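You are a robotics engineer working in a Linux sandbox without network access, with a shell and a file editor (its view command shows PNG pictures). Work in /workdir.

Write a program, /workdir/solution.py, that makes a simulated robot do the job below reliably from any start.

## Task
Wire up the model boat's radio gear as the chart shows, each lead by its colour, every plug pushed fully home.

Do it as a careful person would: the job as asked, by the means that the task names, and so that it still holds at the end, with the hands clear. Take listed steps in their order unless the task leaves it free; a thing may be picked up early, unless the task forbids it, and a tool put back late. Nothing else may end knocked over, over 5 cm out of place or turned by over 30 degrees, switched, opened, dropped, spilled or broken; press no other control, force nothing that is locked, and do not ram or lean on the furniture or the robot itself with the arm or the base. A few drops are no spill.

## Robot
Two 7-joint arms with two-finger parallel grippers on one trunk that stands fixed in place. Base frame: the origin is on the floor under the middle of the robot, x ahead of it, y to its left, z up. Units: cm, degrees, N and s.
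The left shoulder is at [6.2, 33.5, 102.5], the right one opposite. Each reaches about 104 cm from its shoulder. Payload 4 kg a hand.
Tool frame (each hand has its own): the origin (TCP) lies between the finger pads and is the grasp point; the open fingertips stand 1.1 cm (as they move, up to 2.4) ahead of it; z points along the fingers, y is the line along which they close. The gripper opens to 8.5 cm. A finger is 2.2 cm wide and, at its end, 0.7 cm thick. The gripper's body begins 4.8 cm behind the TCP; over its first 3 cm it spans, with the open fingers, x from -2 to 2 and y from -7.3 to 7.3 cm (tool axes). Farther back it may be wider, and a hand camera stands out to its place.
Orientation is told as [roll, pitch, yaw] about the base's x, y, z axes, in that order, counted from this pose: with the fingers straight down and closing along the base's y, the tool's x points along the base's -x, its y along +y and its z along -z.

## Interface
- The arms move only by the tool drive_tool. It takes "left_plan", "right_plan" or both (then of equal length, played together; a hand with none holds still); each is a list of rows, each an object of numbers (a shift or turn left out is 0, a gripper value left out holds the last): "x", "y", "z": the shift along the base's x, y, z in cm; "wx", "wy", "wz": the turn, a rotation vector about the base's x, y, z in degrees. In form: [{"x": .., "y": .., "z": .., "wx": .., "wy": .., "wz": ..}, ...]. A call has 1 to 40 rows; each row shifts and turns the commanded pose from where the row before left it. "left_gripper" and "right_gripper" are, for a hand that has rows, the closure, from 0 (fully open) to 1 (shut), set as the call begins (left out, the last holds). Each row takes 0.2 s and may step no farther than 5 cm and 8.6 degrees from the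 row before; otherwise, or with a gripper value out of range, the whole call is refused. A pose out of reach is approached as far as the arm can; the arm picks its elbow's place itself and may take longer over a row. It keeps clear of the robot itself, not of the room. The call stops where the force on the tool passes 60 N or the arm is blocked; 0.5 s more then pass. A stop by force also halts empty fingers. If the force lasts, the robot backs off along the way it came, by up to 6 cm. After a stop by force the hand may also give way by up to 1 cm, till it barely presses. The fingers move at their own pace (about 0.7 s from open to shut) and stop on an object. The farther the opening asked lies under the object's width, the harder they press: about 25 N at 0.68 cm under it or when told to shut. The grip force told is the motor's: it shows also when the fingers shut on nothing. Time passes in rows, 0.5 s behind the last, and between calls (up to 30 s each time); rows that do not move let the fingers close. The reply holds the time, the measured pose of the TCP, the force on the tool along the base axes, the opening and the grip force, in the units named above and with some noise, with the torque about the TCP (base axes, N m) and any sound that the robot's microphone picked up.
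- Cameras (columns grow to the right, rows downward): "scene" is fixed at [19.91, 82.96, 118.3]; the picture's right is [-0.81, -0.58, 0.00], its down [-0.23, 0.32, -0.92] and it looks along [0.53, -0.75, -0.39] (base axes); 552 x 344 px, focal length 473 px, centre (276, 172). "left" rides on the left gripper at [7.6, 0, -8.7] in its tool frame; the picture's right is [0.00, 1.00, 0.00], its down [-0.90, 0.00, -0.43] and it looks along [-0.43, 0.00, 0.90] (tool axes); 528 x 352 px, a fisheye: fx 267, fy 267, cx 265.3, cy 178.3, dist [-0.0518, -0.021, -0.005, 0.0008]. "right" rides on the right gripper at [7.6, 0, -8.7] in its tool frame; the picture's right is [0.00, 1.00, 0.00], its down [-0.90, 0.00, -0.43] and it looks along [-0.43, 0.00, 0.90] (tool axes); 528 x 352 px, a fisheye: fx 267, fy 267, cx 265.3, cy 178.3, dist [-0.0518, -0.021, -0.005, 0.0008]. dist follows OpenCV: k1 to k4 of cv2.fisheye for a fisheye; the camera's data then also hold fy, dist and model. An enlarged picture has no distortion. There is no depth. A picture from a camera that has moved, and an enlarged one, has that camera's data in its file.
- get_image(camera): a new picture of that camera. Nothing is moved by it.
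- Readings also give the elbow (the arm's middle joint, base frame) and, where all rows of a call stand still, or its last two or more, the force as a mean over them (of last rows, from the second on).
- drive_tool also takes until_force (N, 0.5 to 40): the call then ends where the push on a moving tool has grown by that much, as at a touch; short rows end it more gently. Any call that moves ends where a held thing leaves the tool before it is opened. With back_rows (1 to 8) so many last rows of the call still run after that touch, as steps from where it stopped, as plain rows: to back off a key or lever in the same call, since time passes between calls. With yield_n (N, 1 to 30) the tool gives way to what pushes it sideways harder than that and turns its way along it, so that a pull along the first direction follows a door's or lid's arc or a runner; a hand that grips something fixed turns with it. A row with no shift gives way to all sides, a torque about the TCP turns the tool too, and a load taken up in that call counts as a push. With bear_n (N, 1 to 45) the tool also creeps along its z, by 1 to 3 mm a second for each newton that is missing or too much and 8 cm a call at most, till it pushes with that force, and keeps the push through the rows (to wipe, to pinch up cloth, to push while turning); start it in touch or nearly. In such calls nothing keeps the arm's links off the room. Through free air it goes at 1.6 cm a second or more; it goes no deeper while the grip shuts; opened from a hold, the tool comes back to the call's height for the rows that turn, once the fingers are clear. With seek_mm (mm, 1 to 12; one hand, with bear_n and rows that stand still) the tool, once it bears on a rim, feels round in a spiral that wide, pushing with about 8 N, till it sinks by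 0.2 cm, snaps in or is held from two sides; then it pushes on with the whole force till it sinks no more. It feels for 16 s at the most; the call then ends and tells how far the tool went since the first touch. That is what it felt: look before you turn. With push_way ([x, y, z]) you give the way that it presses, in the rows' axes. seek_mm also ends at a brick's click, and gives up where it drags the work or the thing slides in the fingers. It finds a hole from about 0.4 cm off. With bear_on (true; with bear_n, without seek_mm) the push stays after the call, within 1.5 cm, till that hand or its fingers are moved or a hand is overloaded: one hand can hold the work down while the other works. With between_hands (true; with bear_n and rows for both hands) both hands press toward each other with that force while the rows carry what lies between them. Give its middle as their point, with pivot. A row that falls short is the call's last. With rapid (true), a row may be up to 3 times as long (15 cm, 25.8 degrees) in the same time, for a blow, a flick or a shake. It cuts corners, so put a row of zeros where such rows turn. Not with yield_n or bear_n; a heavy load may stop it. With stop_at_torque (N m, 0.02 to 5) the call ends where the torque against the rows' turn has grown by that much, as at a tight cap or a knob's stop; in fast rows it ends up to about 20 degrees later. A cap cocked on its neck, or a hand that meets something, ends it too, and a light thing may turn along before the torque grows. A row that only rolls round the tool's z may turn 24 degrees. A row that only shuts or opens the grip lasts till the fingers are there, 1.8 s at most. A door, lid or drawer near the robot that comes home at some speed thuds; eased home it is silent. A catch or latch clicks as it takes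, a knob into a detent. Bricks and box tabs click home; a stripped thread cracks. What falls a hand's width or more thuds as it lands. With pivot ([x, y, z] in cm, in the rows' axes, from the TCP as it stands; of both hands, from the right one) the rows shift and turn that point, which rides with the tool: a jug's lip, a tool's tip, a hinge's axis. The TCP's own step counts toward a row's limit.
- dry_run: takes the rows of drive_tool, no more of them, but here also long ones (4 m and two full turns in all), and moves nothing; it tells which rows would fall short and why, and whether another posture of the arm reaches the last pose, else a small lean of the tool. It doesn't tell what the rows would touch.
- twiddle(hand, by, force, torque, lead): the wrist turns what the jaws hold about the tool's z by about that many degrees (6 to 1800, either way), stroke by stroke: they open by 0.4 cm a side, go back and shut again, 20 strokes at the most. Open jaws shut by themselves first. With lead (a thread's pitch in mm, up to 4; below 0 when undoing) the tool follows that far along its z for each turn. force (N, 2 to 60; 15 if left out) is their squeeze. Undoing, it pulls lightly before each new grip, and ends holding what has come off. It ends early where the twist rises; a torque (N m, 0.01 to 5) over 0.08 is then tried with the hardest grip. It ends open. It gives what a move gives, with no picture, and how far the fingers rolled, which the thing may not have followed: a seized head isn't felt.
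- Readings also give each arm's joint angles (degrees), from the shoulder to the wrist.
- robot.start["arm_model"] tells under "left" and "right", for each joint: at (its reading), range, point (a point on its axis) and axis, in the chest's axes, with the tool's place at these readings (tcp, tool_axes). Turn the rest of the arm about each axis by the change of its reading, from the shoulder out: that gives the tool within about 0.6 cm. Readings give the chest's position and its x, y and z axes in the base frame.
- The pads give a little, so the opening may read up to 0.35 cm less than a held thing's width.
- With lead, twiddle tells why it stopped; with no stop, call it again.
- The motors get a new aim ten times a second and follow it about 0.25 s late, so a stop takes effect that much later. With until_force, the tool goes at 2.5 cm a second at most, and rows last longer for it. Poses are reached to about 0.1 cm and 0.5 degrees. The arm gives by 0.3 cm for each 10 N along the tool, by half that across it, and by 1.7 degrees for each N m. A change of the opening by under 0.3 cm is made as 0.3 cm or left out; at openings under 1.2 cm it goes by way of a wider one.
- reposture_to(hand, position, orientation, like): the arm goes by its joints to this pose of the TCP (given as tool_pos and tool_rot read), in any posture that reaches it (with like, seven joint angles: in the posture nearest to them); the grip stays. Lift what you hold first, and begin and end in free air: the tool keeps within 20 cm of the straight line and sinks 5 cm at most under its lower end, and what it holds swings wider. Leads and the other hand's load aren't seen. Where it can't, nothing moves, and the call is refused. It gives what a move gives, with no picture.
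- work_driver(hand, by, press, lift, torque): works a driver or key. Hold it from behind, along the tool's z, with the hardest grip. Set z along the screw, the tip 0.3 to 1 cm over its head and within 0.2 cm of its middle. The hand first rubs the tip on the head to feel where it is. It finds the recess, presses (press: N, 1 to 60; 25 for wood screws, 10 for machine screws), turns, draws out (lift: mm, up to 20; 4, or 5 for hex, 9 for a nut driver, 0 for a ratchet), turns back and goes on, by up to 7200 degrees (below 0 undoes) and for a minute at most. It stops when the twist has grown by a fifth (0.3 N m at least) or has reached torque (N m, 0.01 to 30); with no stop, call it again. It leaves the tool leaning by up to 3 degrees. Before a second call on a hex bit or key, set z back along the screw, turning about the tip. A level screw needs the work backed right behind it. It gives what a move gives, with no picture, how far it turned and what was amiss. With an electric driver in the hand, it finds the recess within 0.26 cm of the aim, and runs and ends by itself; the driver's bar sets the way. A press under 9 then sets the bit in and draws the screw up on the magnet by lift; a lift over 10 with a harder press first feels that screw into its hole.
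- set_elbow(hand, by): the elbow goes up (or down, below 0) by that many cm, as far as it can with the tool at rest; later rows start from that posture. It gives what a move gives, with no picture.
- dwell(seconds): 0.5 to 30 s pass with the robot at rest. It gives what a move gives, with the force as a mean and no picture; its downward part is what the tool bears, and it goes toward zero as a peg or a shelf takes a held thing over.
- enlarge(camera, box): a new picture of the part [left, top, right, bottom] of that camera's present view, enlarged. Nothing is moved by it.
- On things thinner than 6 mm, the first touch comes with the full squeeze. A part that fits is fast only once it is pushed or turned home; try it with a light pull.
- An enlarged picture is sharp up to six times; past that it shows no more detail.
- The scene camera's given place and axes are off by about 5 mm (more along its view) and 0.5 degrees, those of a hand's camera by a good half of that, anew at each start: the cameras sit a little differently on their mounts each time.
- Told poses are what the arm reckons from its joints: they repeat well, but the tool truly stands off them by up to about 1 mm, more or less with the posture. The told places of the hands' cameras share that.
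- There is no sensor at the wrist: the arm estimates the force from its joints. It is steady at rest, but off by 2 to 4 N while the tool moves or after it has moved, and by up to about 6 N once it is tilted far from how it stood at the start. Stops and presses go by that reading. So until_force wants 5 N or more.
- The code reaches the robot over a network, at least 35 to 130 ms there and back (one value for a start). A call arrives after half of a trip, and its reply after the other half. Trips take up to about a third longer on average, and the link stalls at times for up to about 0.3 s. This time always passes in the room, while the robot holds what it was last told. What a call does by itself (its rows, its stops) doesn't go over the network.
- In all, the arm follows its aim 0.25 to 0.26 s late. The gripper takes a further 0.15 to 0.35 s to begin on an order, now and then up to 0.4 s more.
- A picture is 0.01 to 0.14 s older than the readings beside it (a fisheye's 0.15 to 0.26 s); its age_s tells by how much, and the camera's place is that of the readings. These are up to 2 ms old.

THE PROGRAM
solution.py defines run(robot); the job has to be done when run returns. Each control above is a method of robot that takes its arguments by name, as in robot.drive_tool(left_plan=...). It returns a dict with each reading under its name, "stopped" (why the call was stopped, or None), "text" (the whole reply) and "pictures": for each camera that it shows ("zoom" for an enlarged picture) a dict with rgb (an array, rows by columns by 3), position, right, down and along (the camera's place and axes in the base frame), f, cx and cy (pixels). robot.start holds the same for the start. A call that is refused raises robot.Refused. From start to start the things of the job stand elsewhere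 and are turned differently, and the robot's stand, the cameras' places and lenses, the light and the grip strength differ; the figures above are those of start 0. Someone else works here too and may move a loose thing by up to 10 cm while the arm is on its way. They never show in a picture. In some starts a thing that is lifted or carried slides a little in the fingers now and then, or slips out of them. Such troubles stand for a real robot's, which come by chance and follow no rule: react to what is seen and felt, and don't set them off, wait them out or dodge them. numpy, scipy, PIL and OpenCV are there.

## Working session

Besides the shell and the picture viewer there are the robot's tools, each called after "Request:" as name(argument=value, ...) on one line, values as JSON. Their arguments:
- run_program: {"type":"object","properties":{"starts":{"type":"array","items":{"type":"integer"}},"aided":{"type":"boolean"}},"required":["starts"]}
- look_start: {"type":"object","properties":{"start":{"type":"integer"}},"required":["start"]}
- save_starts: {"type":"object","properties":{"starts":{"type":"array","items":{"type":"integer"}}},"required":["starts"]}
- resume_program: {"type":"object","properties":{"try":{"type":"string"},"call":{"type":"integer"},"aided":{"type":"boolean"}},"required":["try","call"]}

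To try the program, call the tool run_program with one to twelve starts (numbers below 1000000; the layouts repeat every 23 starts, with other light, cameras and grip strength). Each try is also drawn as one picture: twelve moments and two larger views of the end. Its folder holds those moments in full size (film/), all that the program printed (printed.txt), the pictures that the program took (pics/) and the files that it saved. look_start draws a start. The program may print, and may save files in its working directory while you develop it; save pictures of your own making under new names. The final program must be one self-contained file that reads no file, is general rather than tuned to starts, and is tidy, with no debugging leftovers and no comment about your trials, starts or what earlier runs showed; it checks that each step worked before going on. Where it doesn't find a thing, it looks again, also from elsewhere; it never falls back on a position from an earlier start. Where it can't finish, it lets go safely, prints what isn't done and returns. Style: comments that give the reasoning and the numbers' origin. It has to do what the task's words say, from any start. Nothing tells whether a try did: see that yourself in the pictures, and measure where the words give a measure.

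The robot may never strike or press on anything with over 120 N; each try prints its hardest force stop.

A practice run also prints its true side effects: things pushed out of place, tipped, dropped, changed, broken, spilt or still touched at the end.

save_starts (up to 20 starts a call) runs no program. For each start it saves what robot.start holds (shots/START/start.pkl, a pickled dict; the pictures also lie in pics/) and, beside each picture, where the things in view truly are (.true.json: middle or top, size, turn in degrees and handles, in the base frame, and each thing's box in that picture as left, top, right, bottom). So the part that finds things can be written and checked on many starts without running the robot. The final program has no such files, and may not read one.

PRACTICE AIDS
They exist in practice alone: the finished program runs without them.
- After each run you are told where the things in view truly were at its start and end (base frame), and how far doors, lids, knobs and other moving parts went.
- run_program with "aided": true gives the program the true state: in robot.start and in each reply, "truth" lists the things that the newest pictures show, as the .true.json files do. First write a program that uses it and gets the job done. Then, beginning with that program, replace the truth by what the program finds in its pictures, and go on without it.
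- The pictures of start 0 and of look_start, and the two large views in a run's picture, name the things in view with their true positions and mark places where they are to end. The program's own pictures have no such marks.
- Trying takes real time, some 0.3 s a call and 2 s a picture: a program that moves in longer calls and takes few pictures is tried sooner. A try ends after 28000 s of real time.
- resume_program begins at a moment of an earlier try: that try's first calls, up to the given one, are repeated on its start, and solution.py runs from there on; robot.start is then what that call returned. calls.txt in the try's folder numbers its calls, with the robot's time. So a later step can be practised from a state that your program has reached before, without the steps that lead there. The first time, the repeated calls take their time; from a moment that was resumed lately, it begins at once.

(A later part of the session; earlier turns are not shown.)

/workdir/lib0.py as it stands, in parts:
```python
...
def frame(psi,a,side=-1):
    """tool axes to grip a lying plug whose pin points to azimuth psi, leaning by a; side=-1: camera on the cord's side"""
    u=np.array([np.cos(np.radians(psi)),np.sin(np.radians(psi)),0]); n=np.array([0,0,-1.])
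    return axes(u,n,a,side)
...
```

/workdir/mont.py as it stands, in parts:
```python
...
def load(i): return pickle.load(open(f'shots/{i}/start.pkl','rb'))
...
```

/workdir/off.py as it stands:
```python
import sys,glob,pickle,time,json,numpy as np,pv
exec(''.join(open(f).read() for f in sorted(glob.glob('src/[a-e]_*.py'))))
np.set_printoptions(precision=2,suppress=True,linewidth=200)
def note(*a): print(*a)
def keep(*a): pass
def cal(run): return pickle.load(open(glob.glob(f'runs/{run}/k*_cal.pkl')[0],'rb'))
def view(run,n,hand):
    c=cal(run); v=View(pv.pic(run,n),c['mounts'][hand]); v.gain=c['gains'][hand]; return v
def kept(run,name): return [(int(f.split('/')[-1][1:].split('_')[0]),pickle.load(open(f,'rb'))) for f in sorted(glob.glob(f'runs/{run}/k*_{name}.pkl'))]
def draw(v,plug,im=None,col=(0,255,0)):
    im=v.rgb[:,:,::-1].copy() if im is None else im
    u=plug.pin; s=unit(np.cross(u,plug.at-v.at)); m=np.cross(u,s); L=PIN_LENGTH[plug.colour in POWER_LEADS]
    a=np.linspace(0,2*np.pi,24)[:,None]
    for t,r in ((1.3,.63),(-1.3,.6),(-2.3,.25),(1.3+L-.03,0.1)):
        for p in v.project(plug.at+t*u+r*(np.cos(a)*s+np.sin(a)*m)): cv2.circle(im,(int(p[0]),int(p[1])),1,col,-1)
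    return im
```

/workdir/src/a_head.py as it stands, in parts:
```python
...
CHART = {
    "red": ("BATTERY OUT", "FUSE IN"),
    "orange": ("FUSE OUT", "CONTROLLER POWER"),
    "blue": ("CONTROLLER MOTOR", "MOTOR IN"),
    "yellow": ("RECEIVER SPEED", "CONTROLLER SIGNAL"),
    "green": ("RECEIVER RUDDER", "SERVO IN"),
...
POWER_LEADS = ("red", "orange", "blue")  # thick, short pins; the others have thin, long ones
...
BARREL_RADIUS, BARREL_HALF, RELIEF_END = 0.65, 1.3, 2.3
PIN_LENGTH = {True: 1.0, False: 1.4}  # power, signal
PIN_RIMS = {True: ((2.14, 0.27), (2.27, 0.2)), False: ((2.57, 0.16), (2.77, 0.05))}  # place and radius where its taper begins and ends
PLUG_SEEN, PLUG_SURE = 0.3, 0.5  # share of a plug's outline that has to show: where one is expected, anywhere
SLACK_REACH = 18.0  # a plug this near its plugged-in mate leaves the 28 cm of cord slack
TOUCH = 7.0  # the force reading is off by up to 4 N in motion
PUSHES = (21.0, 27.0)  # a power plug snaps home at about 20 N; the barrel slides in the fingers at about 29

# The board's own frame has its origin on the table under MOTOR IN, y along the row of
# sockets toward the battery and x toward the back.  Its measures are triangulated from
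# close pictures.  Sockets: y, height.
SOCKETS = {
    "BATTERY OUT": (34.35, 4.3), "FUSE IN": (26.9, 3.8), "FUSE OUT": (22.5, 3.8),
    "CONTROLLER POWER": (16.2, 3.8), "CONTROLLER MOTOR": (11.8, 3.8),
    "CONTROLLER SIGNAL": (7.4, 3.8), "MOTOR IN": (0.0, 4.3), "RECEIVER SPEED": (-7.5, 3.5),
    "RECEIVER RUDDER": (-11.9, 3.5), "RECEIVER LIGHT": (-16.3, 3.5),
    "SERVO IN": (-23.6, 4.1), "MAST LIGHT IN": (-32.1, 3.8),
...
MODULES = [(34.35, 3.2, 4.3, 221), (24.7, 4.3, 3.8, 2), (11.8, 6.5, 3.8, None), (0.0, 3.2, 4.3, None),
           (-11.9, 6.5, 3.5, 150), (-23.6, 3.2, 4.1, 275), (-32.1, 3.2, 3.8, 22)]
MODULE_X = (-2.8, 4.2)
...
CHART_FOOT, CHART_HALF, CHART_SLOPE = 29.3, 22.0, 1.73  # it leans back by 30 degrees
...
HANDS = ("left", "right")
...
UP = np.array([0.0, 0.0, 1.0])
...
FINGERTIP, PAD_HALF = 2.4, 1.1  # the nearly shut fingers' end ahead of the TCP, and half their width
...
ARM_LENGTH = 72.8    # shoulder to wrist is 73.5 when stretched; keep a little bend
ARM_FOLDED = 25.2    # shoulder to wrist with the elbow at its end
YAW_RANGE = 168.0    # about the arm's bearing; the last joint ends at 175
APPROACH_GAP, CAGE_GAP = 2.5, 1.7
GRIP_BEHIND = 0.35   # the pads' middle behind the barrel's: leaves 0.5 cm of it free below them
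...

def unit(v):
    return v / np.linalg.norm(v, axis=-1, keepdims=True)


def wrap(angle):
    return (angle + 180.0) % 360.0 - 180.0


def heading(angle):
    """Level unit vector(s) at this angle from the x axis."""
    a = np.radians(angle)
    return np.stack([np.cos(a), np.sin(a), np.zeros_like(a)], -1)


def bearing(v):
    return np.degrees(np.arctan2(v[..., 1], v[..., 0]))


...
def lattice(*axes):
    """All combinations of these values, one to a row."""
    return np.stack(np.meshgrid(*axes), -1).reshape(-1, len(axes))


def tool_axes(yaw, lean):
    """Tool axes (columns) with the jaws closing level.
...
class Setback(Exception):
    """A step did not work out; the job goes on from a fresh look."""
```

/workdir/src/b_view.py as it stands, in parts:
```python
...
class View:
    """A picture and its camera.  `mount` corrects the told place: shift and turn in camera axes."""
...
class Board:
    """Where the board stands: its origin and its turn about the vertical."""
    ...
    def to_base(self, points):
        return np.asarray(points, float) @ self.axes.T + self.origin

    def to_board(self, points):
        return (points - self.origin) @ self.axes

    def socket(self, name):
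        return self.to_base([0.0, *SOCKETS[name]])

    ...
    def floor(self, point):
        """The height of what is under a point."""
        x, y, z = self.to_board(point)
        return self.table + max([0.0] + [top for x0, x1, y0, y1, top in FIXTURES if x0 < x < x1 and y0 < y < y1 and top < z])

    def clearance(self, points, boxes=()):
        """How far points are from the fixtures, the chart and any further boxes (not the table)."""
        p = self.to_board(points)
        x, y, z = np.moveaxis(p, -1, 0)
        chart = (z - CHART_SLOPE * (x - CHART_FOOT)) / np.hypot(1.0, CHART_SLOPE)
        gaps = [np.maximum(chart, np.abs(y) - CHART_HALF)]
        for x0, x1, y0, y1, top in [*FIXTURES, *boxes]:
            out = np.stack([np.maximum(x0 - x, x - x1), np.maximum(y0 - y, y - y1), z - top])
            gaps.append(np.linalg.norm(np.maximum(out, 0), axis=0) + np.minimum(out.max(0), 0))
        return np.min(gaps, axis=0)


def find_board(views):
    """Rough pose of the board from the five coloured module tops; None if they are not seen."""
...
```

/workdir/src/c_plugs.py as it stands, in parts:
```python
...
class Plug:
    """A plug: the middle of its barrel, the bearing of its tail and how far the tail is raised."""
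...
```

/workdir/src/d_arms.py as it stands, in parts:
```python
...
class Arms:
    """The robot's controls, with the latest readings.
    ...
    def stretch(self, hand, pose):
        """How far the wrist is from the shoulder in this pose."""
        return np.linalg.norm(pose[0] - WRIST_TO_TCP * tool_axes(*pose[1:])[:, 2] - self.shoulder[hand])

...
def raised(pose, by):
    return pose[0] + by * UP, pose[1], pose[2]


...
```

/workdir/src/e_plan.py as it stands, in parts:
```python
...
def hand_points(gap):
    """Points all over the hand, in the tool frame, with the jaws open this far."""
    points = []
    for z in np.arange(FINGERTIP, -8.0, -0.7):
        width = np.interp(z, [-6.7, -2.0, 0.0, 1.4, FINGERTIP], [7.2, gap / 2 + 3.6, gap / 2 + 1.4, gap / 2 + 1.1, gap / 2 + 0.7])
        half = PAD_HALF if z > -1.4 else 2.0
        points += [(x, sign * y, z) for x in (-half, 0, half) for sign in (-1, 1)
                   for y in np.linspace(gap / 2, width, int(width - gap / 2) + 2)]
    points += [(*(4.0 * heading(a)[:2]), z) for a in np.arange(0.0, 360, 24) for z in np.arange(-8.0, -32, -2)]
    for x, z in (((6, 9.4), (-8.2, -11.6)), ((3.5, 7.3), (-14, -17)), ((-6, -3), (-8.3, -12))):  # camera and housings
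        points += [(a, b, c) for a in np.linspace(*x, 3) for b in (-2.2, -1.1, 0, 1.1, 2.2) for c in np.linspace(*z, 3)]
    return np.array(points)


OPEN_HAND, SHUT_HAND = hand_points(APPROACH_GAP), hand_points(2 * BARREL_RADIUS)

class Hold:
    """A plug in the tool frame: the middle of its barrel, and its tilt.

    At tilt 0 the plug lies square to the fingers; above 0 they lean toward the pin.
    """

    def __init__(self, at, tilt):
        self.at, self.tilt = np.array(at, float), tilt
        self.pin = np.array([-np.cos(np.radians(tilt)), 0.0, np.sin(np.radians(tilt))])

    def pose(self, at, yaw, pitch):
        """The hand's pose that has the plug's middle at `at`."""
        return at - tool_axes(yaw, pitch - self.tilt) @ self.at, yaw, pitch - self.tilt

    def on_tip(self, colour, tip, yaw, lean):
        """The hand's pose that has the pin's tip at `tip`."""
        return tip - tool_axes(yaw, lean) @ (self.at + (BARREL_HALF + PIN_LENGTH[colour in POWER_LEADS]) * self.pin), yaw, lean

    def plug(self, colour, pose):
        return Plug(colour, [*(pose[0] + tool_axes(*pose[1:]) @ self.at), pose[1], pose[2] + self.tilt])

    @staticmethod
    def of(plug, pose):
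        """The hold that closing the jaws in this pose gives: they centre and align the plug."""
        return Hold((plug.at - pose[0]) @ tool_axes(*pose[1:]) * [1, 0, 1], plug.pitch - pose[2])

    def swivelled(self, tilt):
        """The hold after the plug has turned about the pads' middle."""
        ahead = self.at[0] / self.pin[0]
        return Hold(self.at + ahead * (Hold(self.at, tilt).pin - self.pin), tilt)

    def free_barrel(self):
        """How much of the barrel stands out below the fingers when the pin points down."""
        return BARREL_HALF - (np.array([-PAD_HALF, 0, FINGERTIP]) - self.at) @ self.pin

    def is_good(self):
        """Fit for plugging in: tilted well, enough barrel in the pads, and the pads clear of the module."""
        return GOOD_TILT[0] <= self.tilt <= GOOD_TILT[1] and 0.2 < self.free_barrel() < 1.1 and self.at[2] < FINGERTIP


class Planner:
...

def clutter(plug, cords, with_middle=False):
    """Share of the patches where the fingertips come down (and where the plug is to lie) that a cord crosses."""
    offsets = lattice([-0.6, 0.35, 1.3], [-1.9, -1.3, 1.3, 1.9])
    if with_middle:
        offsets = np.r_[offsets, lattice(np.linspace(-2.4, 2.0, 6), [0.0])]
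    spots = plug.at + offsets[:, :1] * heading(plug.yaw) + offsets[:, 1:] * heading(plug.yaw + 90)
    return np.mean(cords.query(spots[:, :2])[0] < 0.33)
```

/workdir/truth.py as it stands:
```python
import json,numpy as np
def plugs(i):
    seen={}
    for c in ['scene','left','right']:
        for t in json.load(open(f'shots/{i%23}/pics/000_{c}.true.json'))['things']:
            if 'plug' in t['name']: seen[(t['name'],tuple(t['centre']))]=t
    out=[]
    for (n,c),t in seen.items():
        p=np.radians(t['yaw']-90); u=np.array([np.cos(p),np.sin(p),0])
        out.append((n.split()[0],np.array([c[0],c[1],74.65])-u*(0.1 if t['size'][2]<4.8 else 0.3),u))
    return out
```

```bash
cd /workdir && mkdir -p old/src_013 && cp src/*.py old/src_013/ && python3 - <<'E'
import re
p='src/a_head.py'; s=open(p).read()
s=s.replace('''PLUG_SEEN, PLUG_SURE = 0.3, 0.5  # share of a plug's outline that has to show: where one is expected, anywhere
SLACK_REACH = 18.0  # a plug this near its plugged-in mate leaves the 28 cm of cord slack
TOUCH = 7.0  # the force reading is off by up to 4 N in motion
PUSHES = (21.0, 27.0)  # a power plug snaps home at about 20 N; the barrel slides in the fingers at about 29
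''','''# Share of a plug's outline that has to show: where one is expected, with a cord on it, by itself.
PLUG_SEEN, PLUG_LIKELY, PLUG_SURE = 0.3, 0.42, 0.75
CORD_LENGTH = 28.0
SLACK_REACH = 20.0  # this far from its plugged-in mate a plug is neither pulled nor pushed by the stiff cord
# The force reading is off by up to 4 N in motion: a touch has to be more, a bump in free air much more.
TOUCH, BUMP = 7.0, 14.0
# A plug snaps home at about 20 N.  The barrel slides in the fingers at about 29 N; on its shoulder they can push harder.
GRIP_PUSH, SHOULDER_PUSH = 23.0, 33.0
''')
s=s.replace('''# close pictures.  Sockets: y, height.''','''# close pictures.  Sockets: y, height of the rim.''')
for a,b in (('4.3)','4.4)'),('3.8)','3.9)'),('3.5)','3.6)'),('4.1)','4.2)')):
    i,j=s.index('SOCKETS = {'),s.index('LEAD_OF')
    s=s[:i]+s[i:j].replace(', '+a,', '+b)+s[j:]
i,j=s.index('APPROACH_GAP, CAGE_GAP'),s.index('def unit')
s=s[:i]+'''APPROACH_GAP = 2.5
GRIP_BEHIND = 0.35   # the pads' middle behind the barrel's: leaves 0.5 cm of it free below them
DEEPEST = 0.9        # the fingertips go no farther than this past a plug's axis
CARRY_HEIGHT = 13.3  # over the table: the pin clears the aerial
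GIVE = 0.047         # cm for each N by which the arm gives at the fingertips
# Tilts of the fingers toward the pin.  Under 6 degrees the hand would meet the table's edge when it is at
# a socket; over 26 the fingers hide the plug from the camera.  Most plugs lie too far off for such a
# tilt.  Down to -16 the pads still cover the barrel, which can then be swivelled in them.
BEST_TILT, GOOD_TILT, LEAST_TILT = 15.0, (6.0, 26.0), -16.0
# What it costs to take a plug at each tilt: nothing, a swivel, or laying it down nearer and starting over.
TILT_COST = {14: 0, 10: 0.5, 18: 1, 22: 3, 4: 5, 0: 5, -4: 5.5, -8: 6, -12: 7, -15: 8,
             -20: 18, -24: 19, -28: 20, -32: 22, 30: 22}
UPRIGHT = 88.5       # a plug's pitch over its socket: a push tips the hand by the rest


'''+s[j:]
open(p,'w').write(s)

p='src/e_plan.py'; s=open(p).read()
s=s.replace('''        points += [(x, sign * y, z) for x in (-half, 0, half) for sign in (-1, 1)
                   for y in np.linspace(gap / 2, width, int(width - gap / 2) + 2)]''','''        inner = gap / 2 if z > -4.8 else 0.4
        points += [(x, sign * y, z) for x in np.linspace(-half, half, int(2.5 * half) + 1) for sign in (-1, 1)
                   for y in np.linspace(inner, width, int(1.2 * (width - inner)) + 2)]''')
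s=s.replace('"""Points all over the hand, in the tool frame, with the jaws open this far."""','"""Points all over the hand, too close for the aerial to pass between, in the tool frame."""')
i=s.index('class Hold:')
s=s[:i]+'''class Hold:
    """A plug in the tool frame: the middle of its barrel, and its tilt.

    At tilt 0 the plug lies square to the fingers; above 0 they lean toward the pin.
    """

    def __init__(self, at, tilt):
        self.at, self.tilt = np.array(at, float), tilt
        self.pin = np.array([-np.cos(np.radians(tilt)), 0.0, np.sin(np.radians(tilt))])
        self.ahead = self.at[0] / self.pin[0]  # of the pads' middle, about which the plug can swivel
        self.pivot = self.at - self.ahead * self.pin

    @staticmethod
    def of(plug, pose):
        """The hold that closing the jaws in this pose gives: they centre and align the plug."""
        return Hold((plug.at - pose[0]) @ tool_axes(*pose[1:]) * [1, 0, 1], plug.pitch - pose[2])

    def swivelled(self, tilt):
        return Hold(self.pivot + self.ahead * Hold(self.at, tilt).pin, tilt)

    def pose(self, at, yaw, pitch):
        """The hand's pose that has the plug's middle at `at`."""
        return at - tool_axes(yaw, pitch - self.tilt) @ self.at, yaw, pitch - self.tilt

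    def tip(self, colour, pose):
        """Where the pin's tip is with the hand in this pose."""
        return pose[0] + tool_axes(*pose[1:]) @ (self.at + (BARREL_HALF + PIN_LENGTH[colour in POWER_LEADS]) * self.pin)

    def on_tip(self, colour, tip, yaw, lean):
        """The hand's pose that has the pin's tip at `tip`."""
        return tip - self.tip(colour, (0.0, yaw, lean)), yaw, lean

    def is_firm(self):
        """Enough barrel is in the pads, and enough stands out for them to stay clear of the module."""
        free = BARREL_HALF - (np.array([-PAD_HALF, 0, FINGERTIP]) - self.at) @ self.pin
        return 0.12 < free < 1.3 and self.pivot[2] < FINGERTIP - 0.1


class Planner:
    """Chooses grasps, places to swivel a plug or lay it down, and the way to hold it over a socket."""

    def __init__(self, arms, board, filled):
        self.arms, self.board, self.filled = arms, board, filled
        self.loose = []  # the plugs last seen lying about

    def boxes(self, but=None):
        """All plugs except `but`, as boxes like the fixtures."""
        boxes = [(-0.65, 0.65, y - 0.65, y + 0.65, top + BARREL_HALF + RELIEF_END) for y, top in map(SOCKETS.get, self.filled)]
        return boxes + [(x - 0.55, x + 0.55, y - 0.55, y + 0.55, z + BARREL_RADIUS) for plug in self.loose
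                        if but is None or np.linalg.norm(plug.at - but.at) > 1.0
                        for t in (-0.8, 0, 0.8) for x, y, z in [self.board.to_board(plug.at + t * plug.pin)]]

    def room(self, pose, but=None, points=OPEN_HAND):
        """The least distance of the hand from anything but the table, on its last 5 cm to this pose."""
        axes = tool_axes(*pose[1:])
        points = np.concatenate([pose[0] + 0.2 * UP + points @ axes.T - by * axes[:, 2] for by in (0.0, 2.3, 5.0)])
        low = points[:, 2] < self.board.table + 12  # higher up there is only the chart
        return min(self.board.clearance(points[low], self.boxes(but)).min(initial=9.0), self.board.off_chart(points).min())

    def hold(self, plug, tilt, aside=0.0):
        """The deepest hold at this tilt that what the plug lies on allows."""
        lean = np.radians(plug.pitch - tilt)
        height = plug.at[2] + GRIP_BEHIND * np.sin(np.radians(plug.pitch)) - self.board.floor(plug.at) - 0.04
        beyond = np.clip((height - PAD_HALF * abs(np.sin(lean))) / max(np.cos(lean), 0.3), 0.0, DEEPEST)
        return Hold(np.array([0.0, aside, FINGERTIP - beyond]) + GRIP_BEHIND * Hold(np.zeros(3), tilt).pin, tilt)

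    def grasp(self, hand, plug, hold):
        """The hand's pose for this hold, with the yaw inside the last joint's range."""
        outward = self.arms.outward(hand, plug.at)
        return hold.pose(plug.at, outward + np.clip(wrap(plug.yaw - outward), -YAW_RANGE, YAW_RANGE), plug.pitch)

    def reaches(self, hand, pose):
        return abs(pose[2]) < 55 and ARM_FOLDED < self.arms.stretch(hand, pose) < ARM_LENGTH - 0.2

    def best_hold(self, hand, plug, costs=TILT_COST):
        """The cheapest hold that the hand can take, and its cost; no hold if there is none.

        Next to an obstacle the plug is taken off the middle of the jaws.  More than 0.45 cm off, a
        finger has to come down beside it first and then shove it over.
        """
        best = np.inf, None
        for cost, tilt, aside in sorted((cost + 9 * aside ** 2, tilt, aside) for tilt, cost in costs.items()
                                        for aside in (0.0, -0.45, 0.45, -0.85, 0.85, -1.25, 1.25)):
            if cost >= best[0]:
                break
            hold = self.hold(plug, tilt, aside)
            pose = self.grasp(hand, plug, hold)
            if self.reaches(hand, pose):
                room = self.room(pose, plug)
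                if abs(aside) > 0.5 and room > 0.15:
                    room = min(room, self.room(raised(self.grasp(hand, plug, self.hold(plug, tilt, np.sign(aside) * 0.45)), 1.2), plug))
                cost += 16 * max(0.0, 0.55 - room)
                if room > 0.15 and cost < best[0]:
                    best = cost, hold
        return best

    def wall(self, hand, colour, hold, near):
        """Where on a module's back face to swivel a plug: the place for its pin's tip, the hand's yaw and its lean.

        The steeper the plug stands, the better the wall's push turns it; but the more the hand leans,
        the nearer it comes to the plugs that are already in.
        """
        places = []
        for middle, half, top, _ in MODULES:
            for y in np.arange(middle - half + 0.9, middle + half - 0.8, 0.7):
                tip = self.board.to_base([MODULE_X[1], y, top - 0.9])
                if self.board.clearance(tip + 1.6 * self.board.axes[:, 0]) > 1.0:
                    places += [(abs(y - near) + 0.1 * abs(yaw - 0.6 * self.arms.outward(hand, tip)) + 0.35 * abs(lean + hold.tilt - 46),
                                tip, self.board.yaw + yaw, lean) for yaw in (-18, 0, 18) for lean in (40, 46, 52, 58)]
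        best = np.inf, None
        for cost, tip, yaw, lean in sorted(places, key=lambda place: place[0]):
            if cost >= best[0]:
                break
            poses = [hold.on_tip(colour, tip + 1.2 * heading(yaw), yaw, lean), hold.swivelled(BEST_TILT + 6).on_tip(colour, tip, yaw, lean)]
            if ARM_FOLDED + 1 < self.arms.stretch(hand, raised(poses[1], 3.0)) and self.arms.stretch(hand, poses[0]) < ARM_LENGTH - 1:
                room = min(self.room(raised(pose, -0.2), points=SHUT_HAND) for pose in poses)
                cost += 14 * max(0.0, 0.7 - room)
                if room > 0.15 and cost < best[0]:
                    best = cost, (tip, yaw, lean)
        if best[1] is None:
            raise Setback("there is no room to turn the plug in the fingers")
        return best[1]

    def open_place(self, plug, anchor, cords, fits):
        """The plug as it should be laid down: on bare table, easy to take, and where its cord leaves it in peace.

        `anchor` is the tail of its plugged-in mate, if any; `fits` tells whether the hand can put it there.
        """
        y = self.board.to_board(plug.at if anchor is None else anchor)[1]
        options = []
        for at in self.board.to_base(lattice(np.arange(11.5, 21, 1.5), y + np.arange(-20.0, 21, 2), BARREL_RADIUS)):
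            natural = plug.yaw if anchor is None else bearing(anchor - at)
            for turn in (-30, 0, 30):
                laid = Plug(plug.colour, [*at, natural + turn, 0.0])
                moved = np.linalg.norm(at - plug.at)
                pull = 0.0 if anchor is None else abs(np.linalg.norm((anchor - at)[:2]) - SLACK_REACH)
                crowd = max([0.0] + [5 - np.linalg.norm(p.at - at) for p in self.loose if np.linalg.norm(p.at - plug.at) > 1.0])
                taking = min([40] + [TILT_COST[tilt] for tilt in (14, 0, -8, -15) for hand in HANDS
                                     if self.reaches(hand, self.grasp(hand, laid, self.hold(laid, tilt + 3)))])
                options.append((0.4 * moved + 4 * max(0.0, 3 - moved) + 1.5 * pull + 4 * crowd + taking + 0.06 * abs(turn)
                                + 30 * clutter(laid, cords, True), laid))
        for _, laid in sorted(options, key=lambda option: option[0])[:60]:
            if fits(laid) and any(self.best_hold(hand, laid)[0] < 12 for hand in HANDS):
                return laid
        raise Setback(f"there is no free place for the {plug.colour} plug")

    def socket_yaw(self, hand, socket, hold):
        """From which side to hold the plug over a socket: clear of its neighbours, the elbow not folded up."""
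        top = self.board.socket(socket)

        def cost(yaw):
            seated = hold.pose(top + BARREL_HALF * UP, yaw, 90.0)
            folded = max(0.0, ARM_FOLDED + 2.5 - self.arms.stretch(hand, raised(seated, 7.0)))
            x, y, z = self.board.to_board(seated[0] + OPEN_HAND @ tool_axes(*seated[1:]).T).T
            beside = min([9.0] + [np.hypot(x, y - SOCKETS[s][0]).min() - BARREL_RADIUS for s in self.filled if s != socket])
            return 10 * folded + 60 * max(0.0, 0.7 - beside) + 0.2 * abs(yaw - 0.6 * self.arms.outward(hand, top))

        return min(self.board.yaw + np.arange(-28.0, 29.0, 4.0), key=cost)


'''+s[s.index('def clutter'):]
open(p,'w').write(s)

p='src/b_view.py'; s=open(p).read()
s=s.replace('''    def clearance(self, points, boxes=()):
        """How far points are from the fixtures, the chart and any further boxes (not the table)."""
        p = self.to_board(points)
        x, y, z = np.moveaxis(p, -1, 0)
        chart = (z - CHART_SLOPE * (x - CHART_FOOT)) / np.hypot(1.0, CHART_SLOPE)
        gaps = [np.maximum(chart, np.abs(y) - CHART_HALF)]
''','''    def off_chart(self, points):
        x, y, z = np.moveaxis(self.to_board(points), -1, 0)
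        return np.maximum((z - CHART_SLOPE * (x - CHART_FOOT)) / np.hypot(1.0, CHART_SLOPE), np.abs(y) - CHART_HALF)

    def clearance(self, points, boxes=()):
        """How far points are from the fixtures, the chart and any further boxes (not the table)."""
        x, y, z = np.moveaxis(self.to_board(points), -1, 0)
        gaps = [self.off_chart(points)]
''')
open(p,'w').write(s)
E
cat > v/tilts.py <<'E'
import sys; sys.path.insert(0,'.')
from off import *
import truth
class A:
    shoulder={'left':np.array([6.2,33.5,102.5]),'right':np.array([6.2,-33.5,102.5])}
    outward=Arms.outward; stretch=Arms.stretch
res=[]
for i in range(23):
    st=pickle.load(open(f'shots/{i}/start.pkl','rb'))
    b=find_board([View(st['pictures'][c]) for c in ('scene','left','right')])
    if b is None: print(i,'no board'); continue
    b=Board([*b.origin[:2],74.0,b.yaw])
    pl=Planner(A(),b,set()); pl.loose=[Plug(c,[*at,bearing(-u),0]) for c,at,u in truth.plugs(i)]
    t0=time.time(); out={}
    for p in pl.loose:
        for h in HANDS:
            c,hold=pl.best_hold(h,p)
            if hold is not None and c<out.get(p.colour,(99,))[0]: out[p.colour]=(c,hold.tilt,hold.at[1],h[0])
    print(i,b.pose.round(0),{k[:3]:(v[1],v[3]) for k,v in out.items()},[c for c in CHART if c not in out and any(p.colour==c for p in pl.loose)],round(time.time()-t0,1))
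E
python3 v/tilts.py
```

```text
0 [61. 11. 74. -0.] {'red': (0, 'l'), 'ora': (0, 'l'), 'blu': (0, 'l'), 'yel': (-15, 'r'), 'gre': (0, 'r')} [] 0.1
1 [61.  1. 74.  1.] {'red': (-4, 'l'), 'ora': (0, 'l'), 'blu': (0, 'l'), 'yel': (-8, 'r'), 'gre': (10, 'r')} [] 0.1
2 [60. -9. 74. -0.] {'red': (-4, 'l'), 'ora': (0, 'l'), 'blu': (-8, 'l'), 'yel': (-12, 'r'), 'gre': (10, 'r')} [] 0.3
3 [61.  1. 74.  0.] {'red': (-4, 'l'), 'ora': (0, 'l'), 'blu': (0, 'l'), 'yel': (0, 'r'), 'gre': (0, 'r')} [] 0.2
4 [61.  6. 74. -0.] {'red': (-4, 'l'), 'ora': (10, 'l'), 'blu': (-4, 'l'), 'yel': (0, 'r'), 'gre': (-8, 'r')} [] 0.2
5 [61. -4. 74. -0.] {'red': (0, 'l'), 'ora': (0, 'l'), 'blu': (-4, 'l'), 'yel': (-20, 'r'), 'gre': (0, 'r')} [] 0.1
6 [60. -9. 74. -0.] {'red': (0, 'l'), 'ora': (10, 'l'), 'blu': (-12, 'r'), 'yel': (-15, 'r'), 'gre': (0, 'r')} [] 0.1
7 [61. 11. 74. -0.] {'red': (0, 'l'), 'ora': (0, 'l'), 'blu': (-4, 'l'), 'yel': (10, 'r'), 'gre': (14, 'r')} [] 0.2
8 [60.  7. 74.  0.] {'red': (0, 'l'), 'ora': (0, 'l'), 'blu': (-4, 'l'), 'yel': (-24, 'r'), 'gre': (0, 'r')} [] 0.1
9 [61. -4. 74.  0.] {'red': (0, 'l'), 'ora': (0, 'l'), 'blu': (-4, 'l'), 'yel': (10, 'r'), 'gre': (0, 'r')} [] 0.3
10 [61.  6. 74.  0.] {'red': (0, 'l'), 'ora': (0, 'l'), 'blu': (0, 'l'), 'yel': (-12, 'r'), 'gre': (10, 'r')} [] 0.2
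11 [60. -9. 74.  0.] {'red': (-12, 'l'), 'ora': (14, 'l'), 'blu': (0, 'l'), 'yel': (0, 'r'), 'gre': (0, 'r')} [] 0.1
12 [59.  1. 74. -1.] {'red': (-4, 'l'), 'ora': (10, 'l'), 'blu': (-4, 'l'), 'yel': (0, 'r'), 'gre': (0, 'r')} [] 0.2
13 [61.  1. 74. -0.] {'red': (0, 'l'), 'ora': (-4, 'l'), 'blu': (0, 'l'), 'yel': (0, 'r'), 'gre': (14, 'r')} [] 0.2
14 [61.  6. 74.  0.] {'red': (0, 'l'), 'ora': (-4, 'l'), 'blu': (0, 'l'), 'yel': (0, 'r'), 'gre': (0, 'r')} [] 0.2
15 [61.  1. 74. -0.] {'red': (0, 'l'), 'ora': (10, 'l'), 'blu': (-4, 'l'), 'yel': (0, 'r'), 'gre': (0, 'r')} [] 0.1
16 [61.  1. 74.  0.] {'red': (10, 'l'), 'ora': (0, 'l'), 'blu': (0, 'l'), 'yel': (-15, 'r'), 'gre': (10, 'r')} [] 0.1
17 [61. 11. 74.  0.] {'red': (0, 'l'), 'ora': (10, 'l'), 'blu': (0, 'l'), 'yel': (-12, 'r'), 'gre': (-4, 'r')} [] 0.2
18 [60. 11. 74. -0.] {'red': (10, 'l'), 'ora': (10, 'l'), 'blu': (10, 'l'), 'yel': (0, 'r'), 'gre': (-8, 'r')} [] 0.1
19 [61.  1. 74. -0.] {'red': (0, 'l'), 'ora': (10, 'l'), 'blu': (-4, 'l'), 'yel': (0, 'r'), 'gre': (-12, 'r')} [] 0.2
20 [60.  1. 74. -1.] {'red': (0, 'l'), 'ora': (-4, 'l'), 'blu': (0, 'l'), 'yel': (0, 'r'), 'gre': (0, 'r')} [] 0.1
21 [61.  6. 74. -0.] {'red': (10, 'l'), 'ora': (0, 'l'), 'blu': (0, 'l'), 'yel': (-4, 'r'), 'gre': (-4, 'r')} [] 0.1
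22 [61.  1. 74.  0.] {'red': (0, 'l'), 'ora': (0, 'l'), 'blu': (0, 'l'), 'yel': (-8, 'r'), 'gre': (0, 'r')} [] 0.1
```

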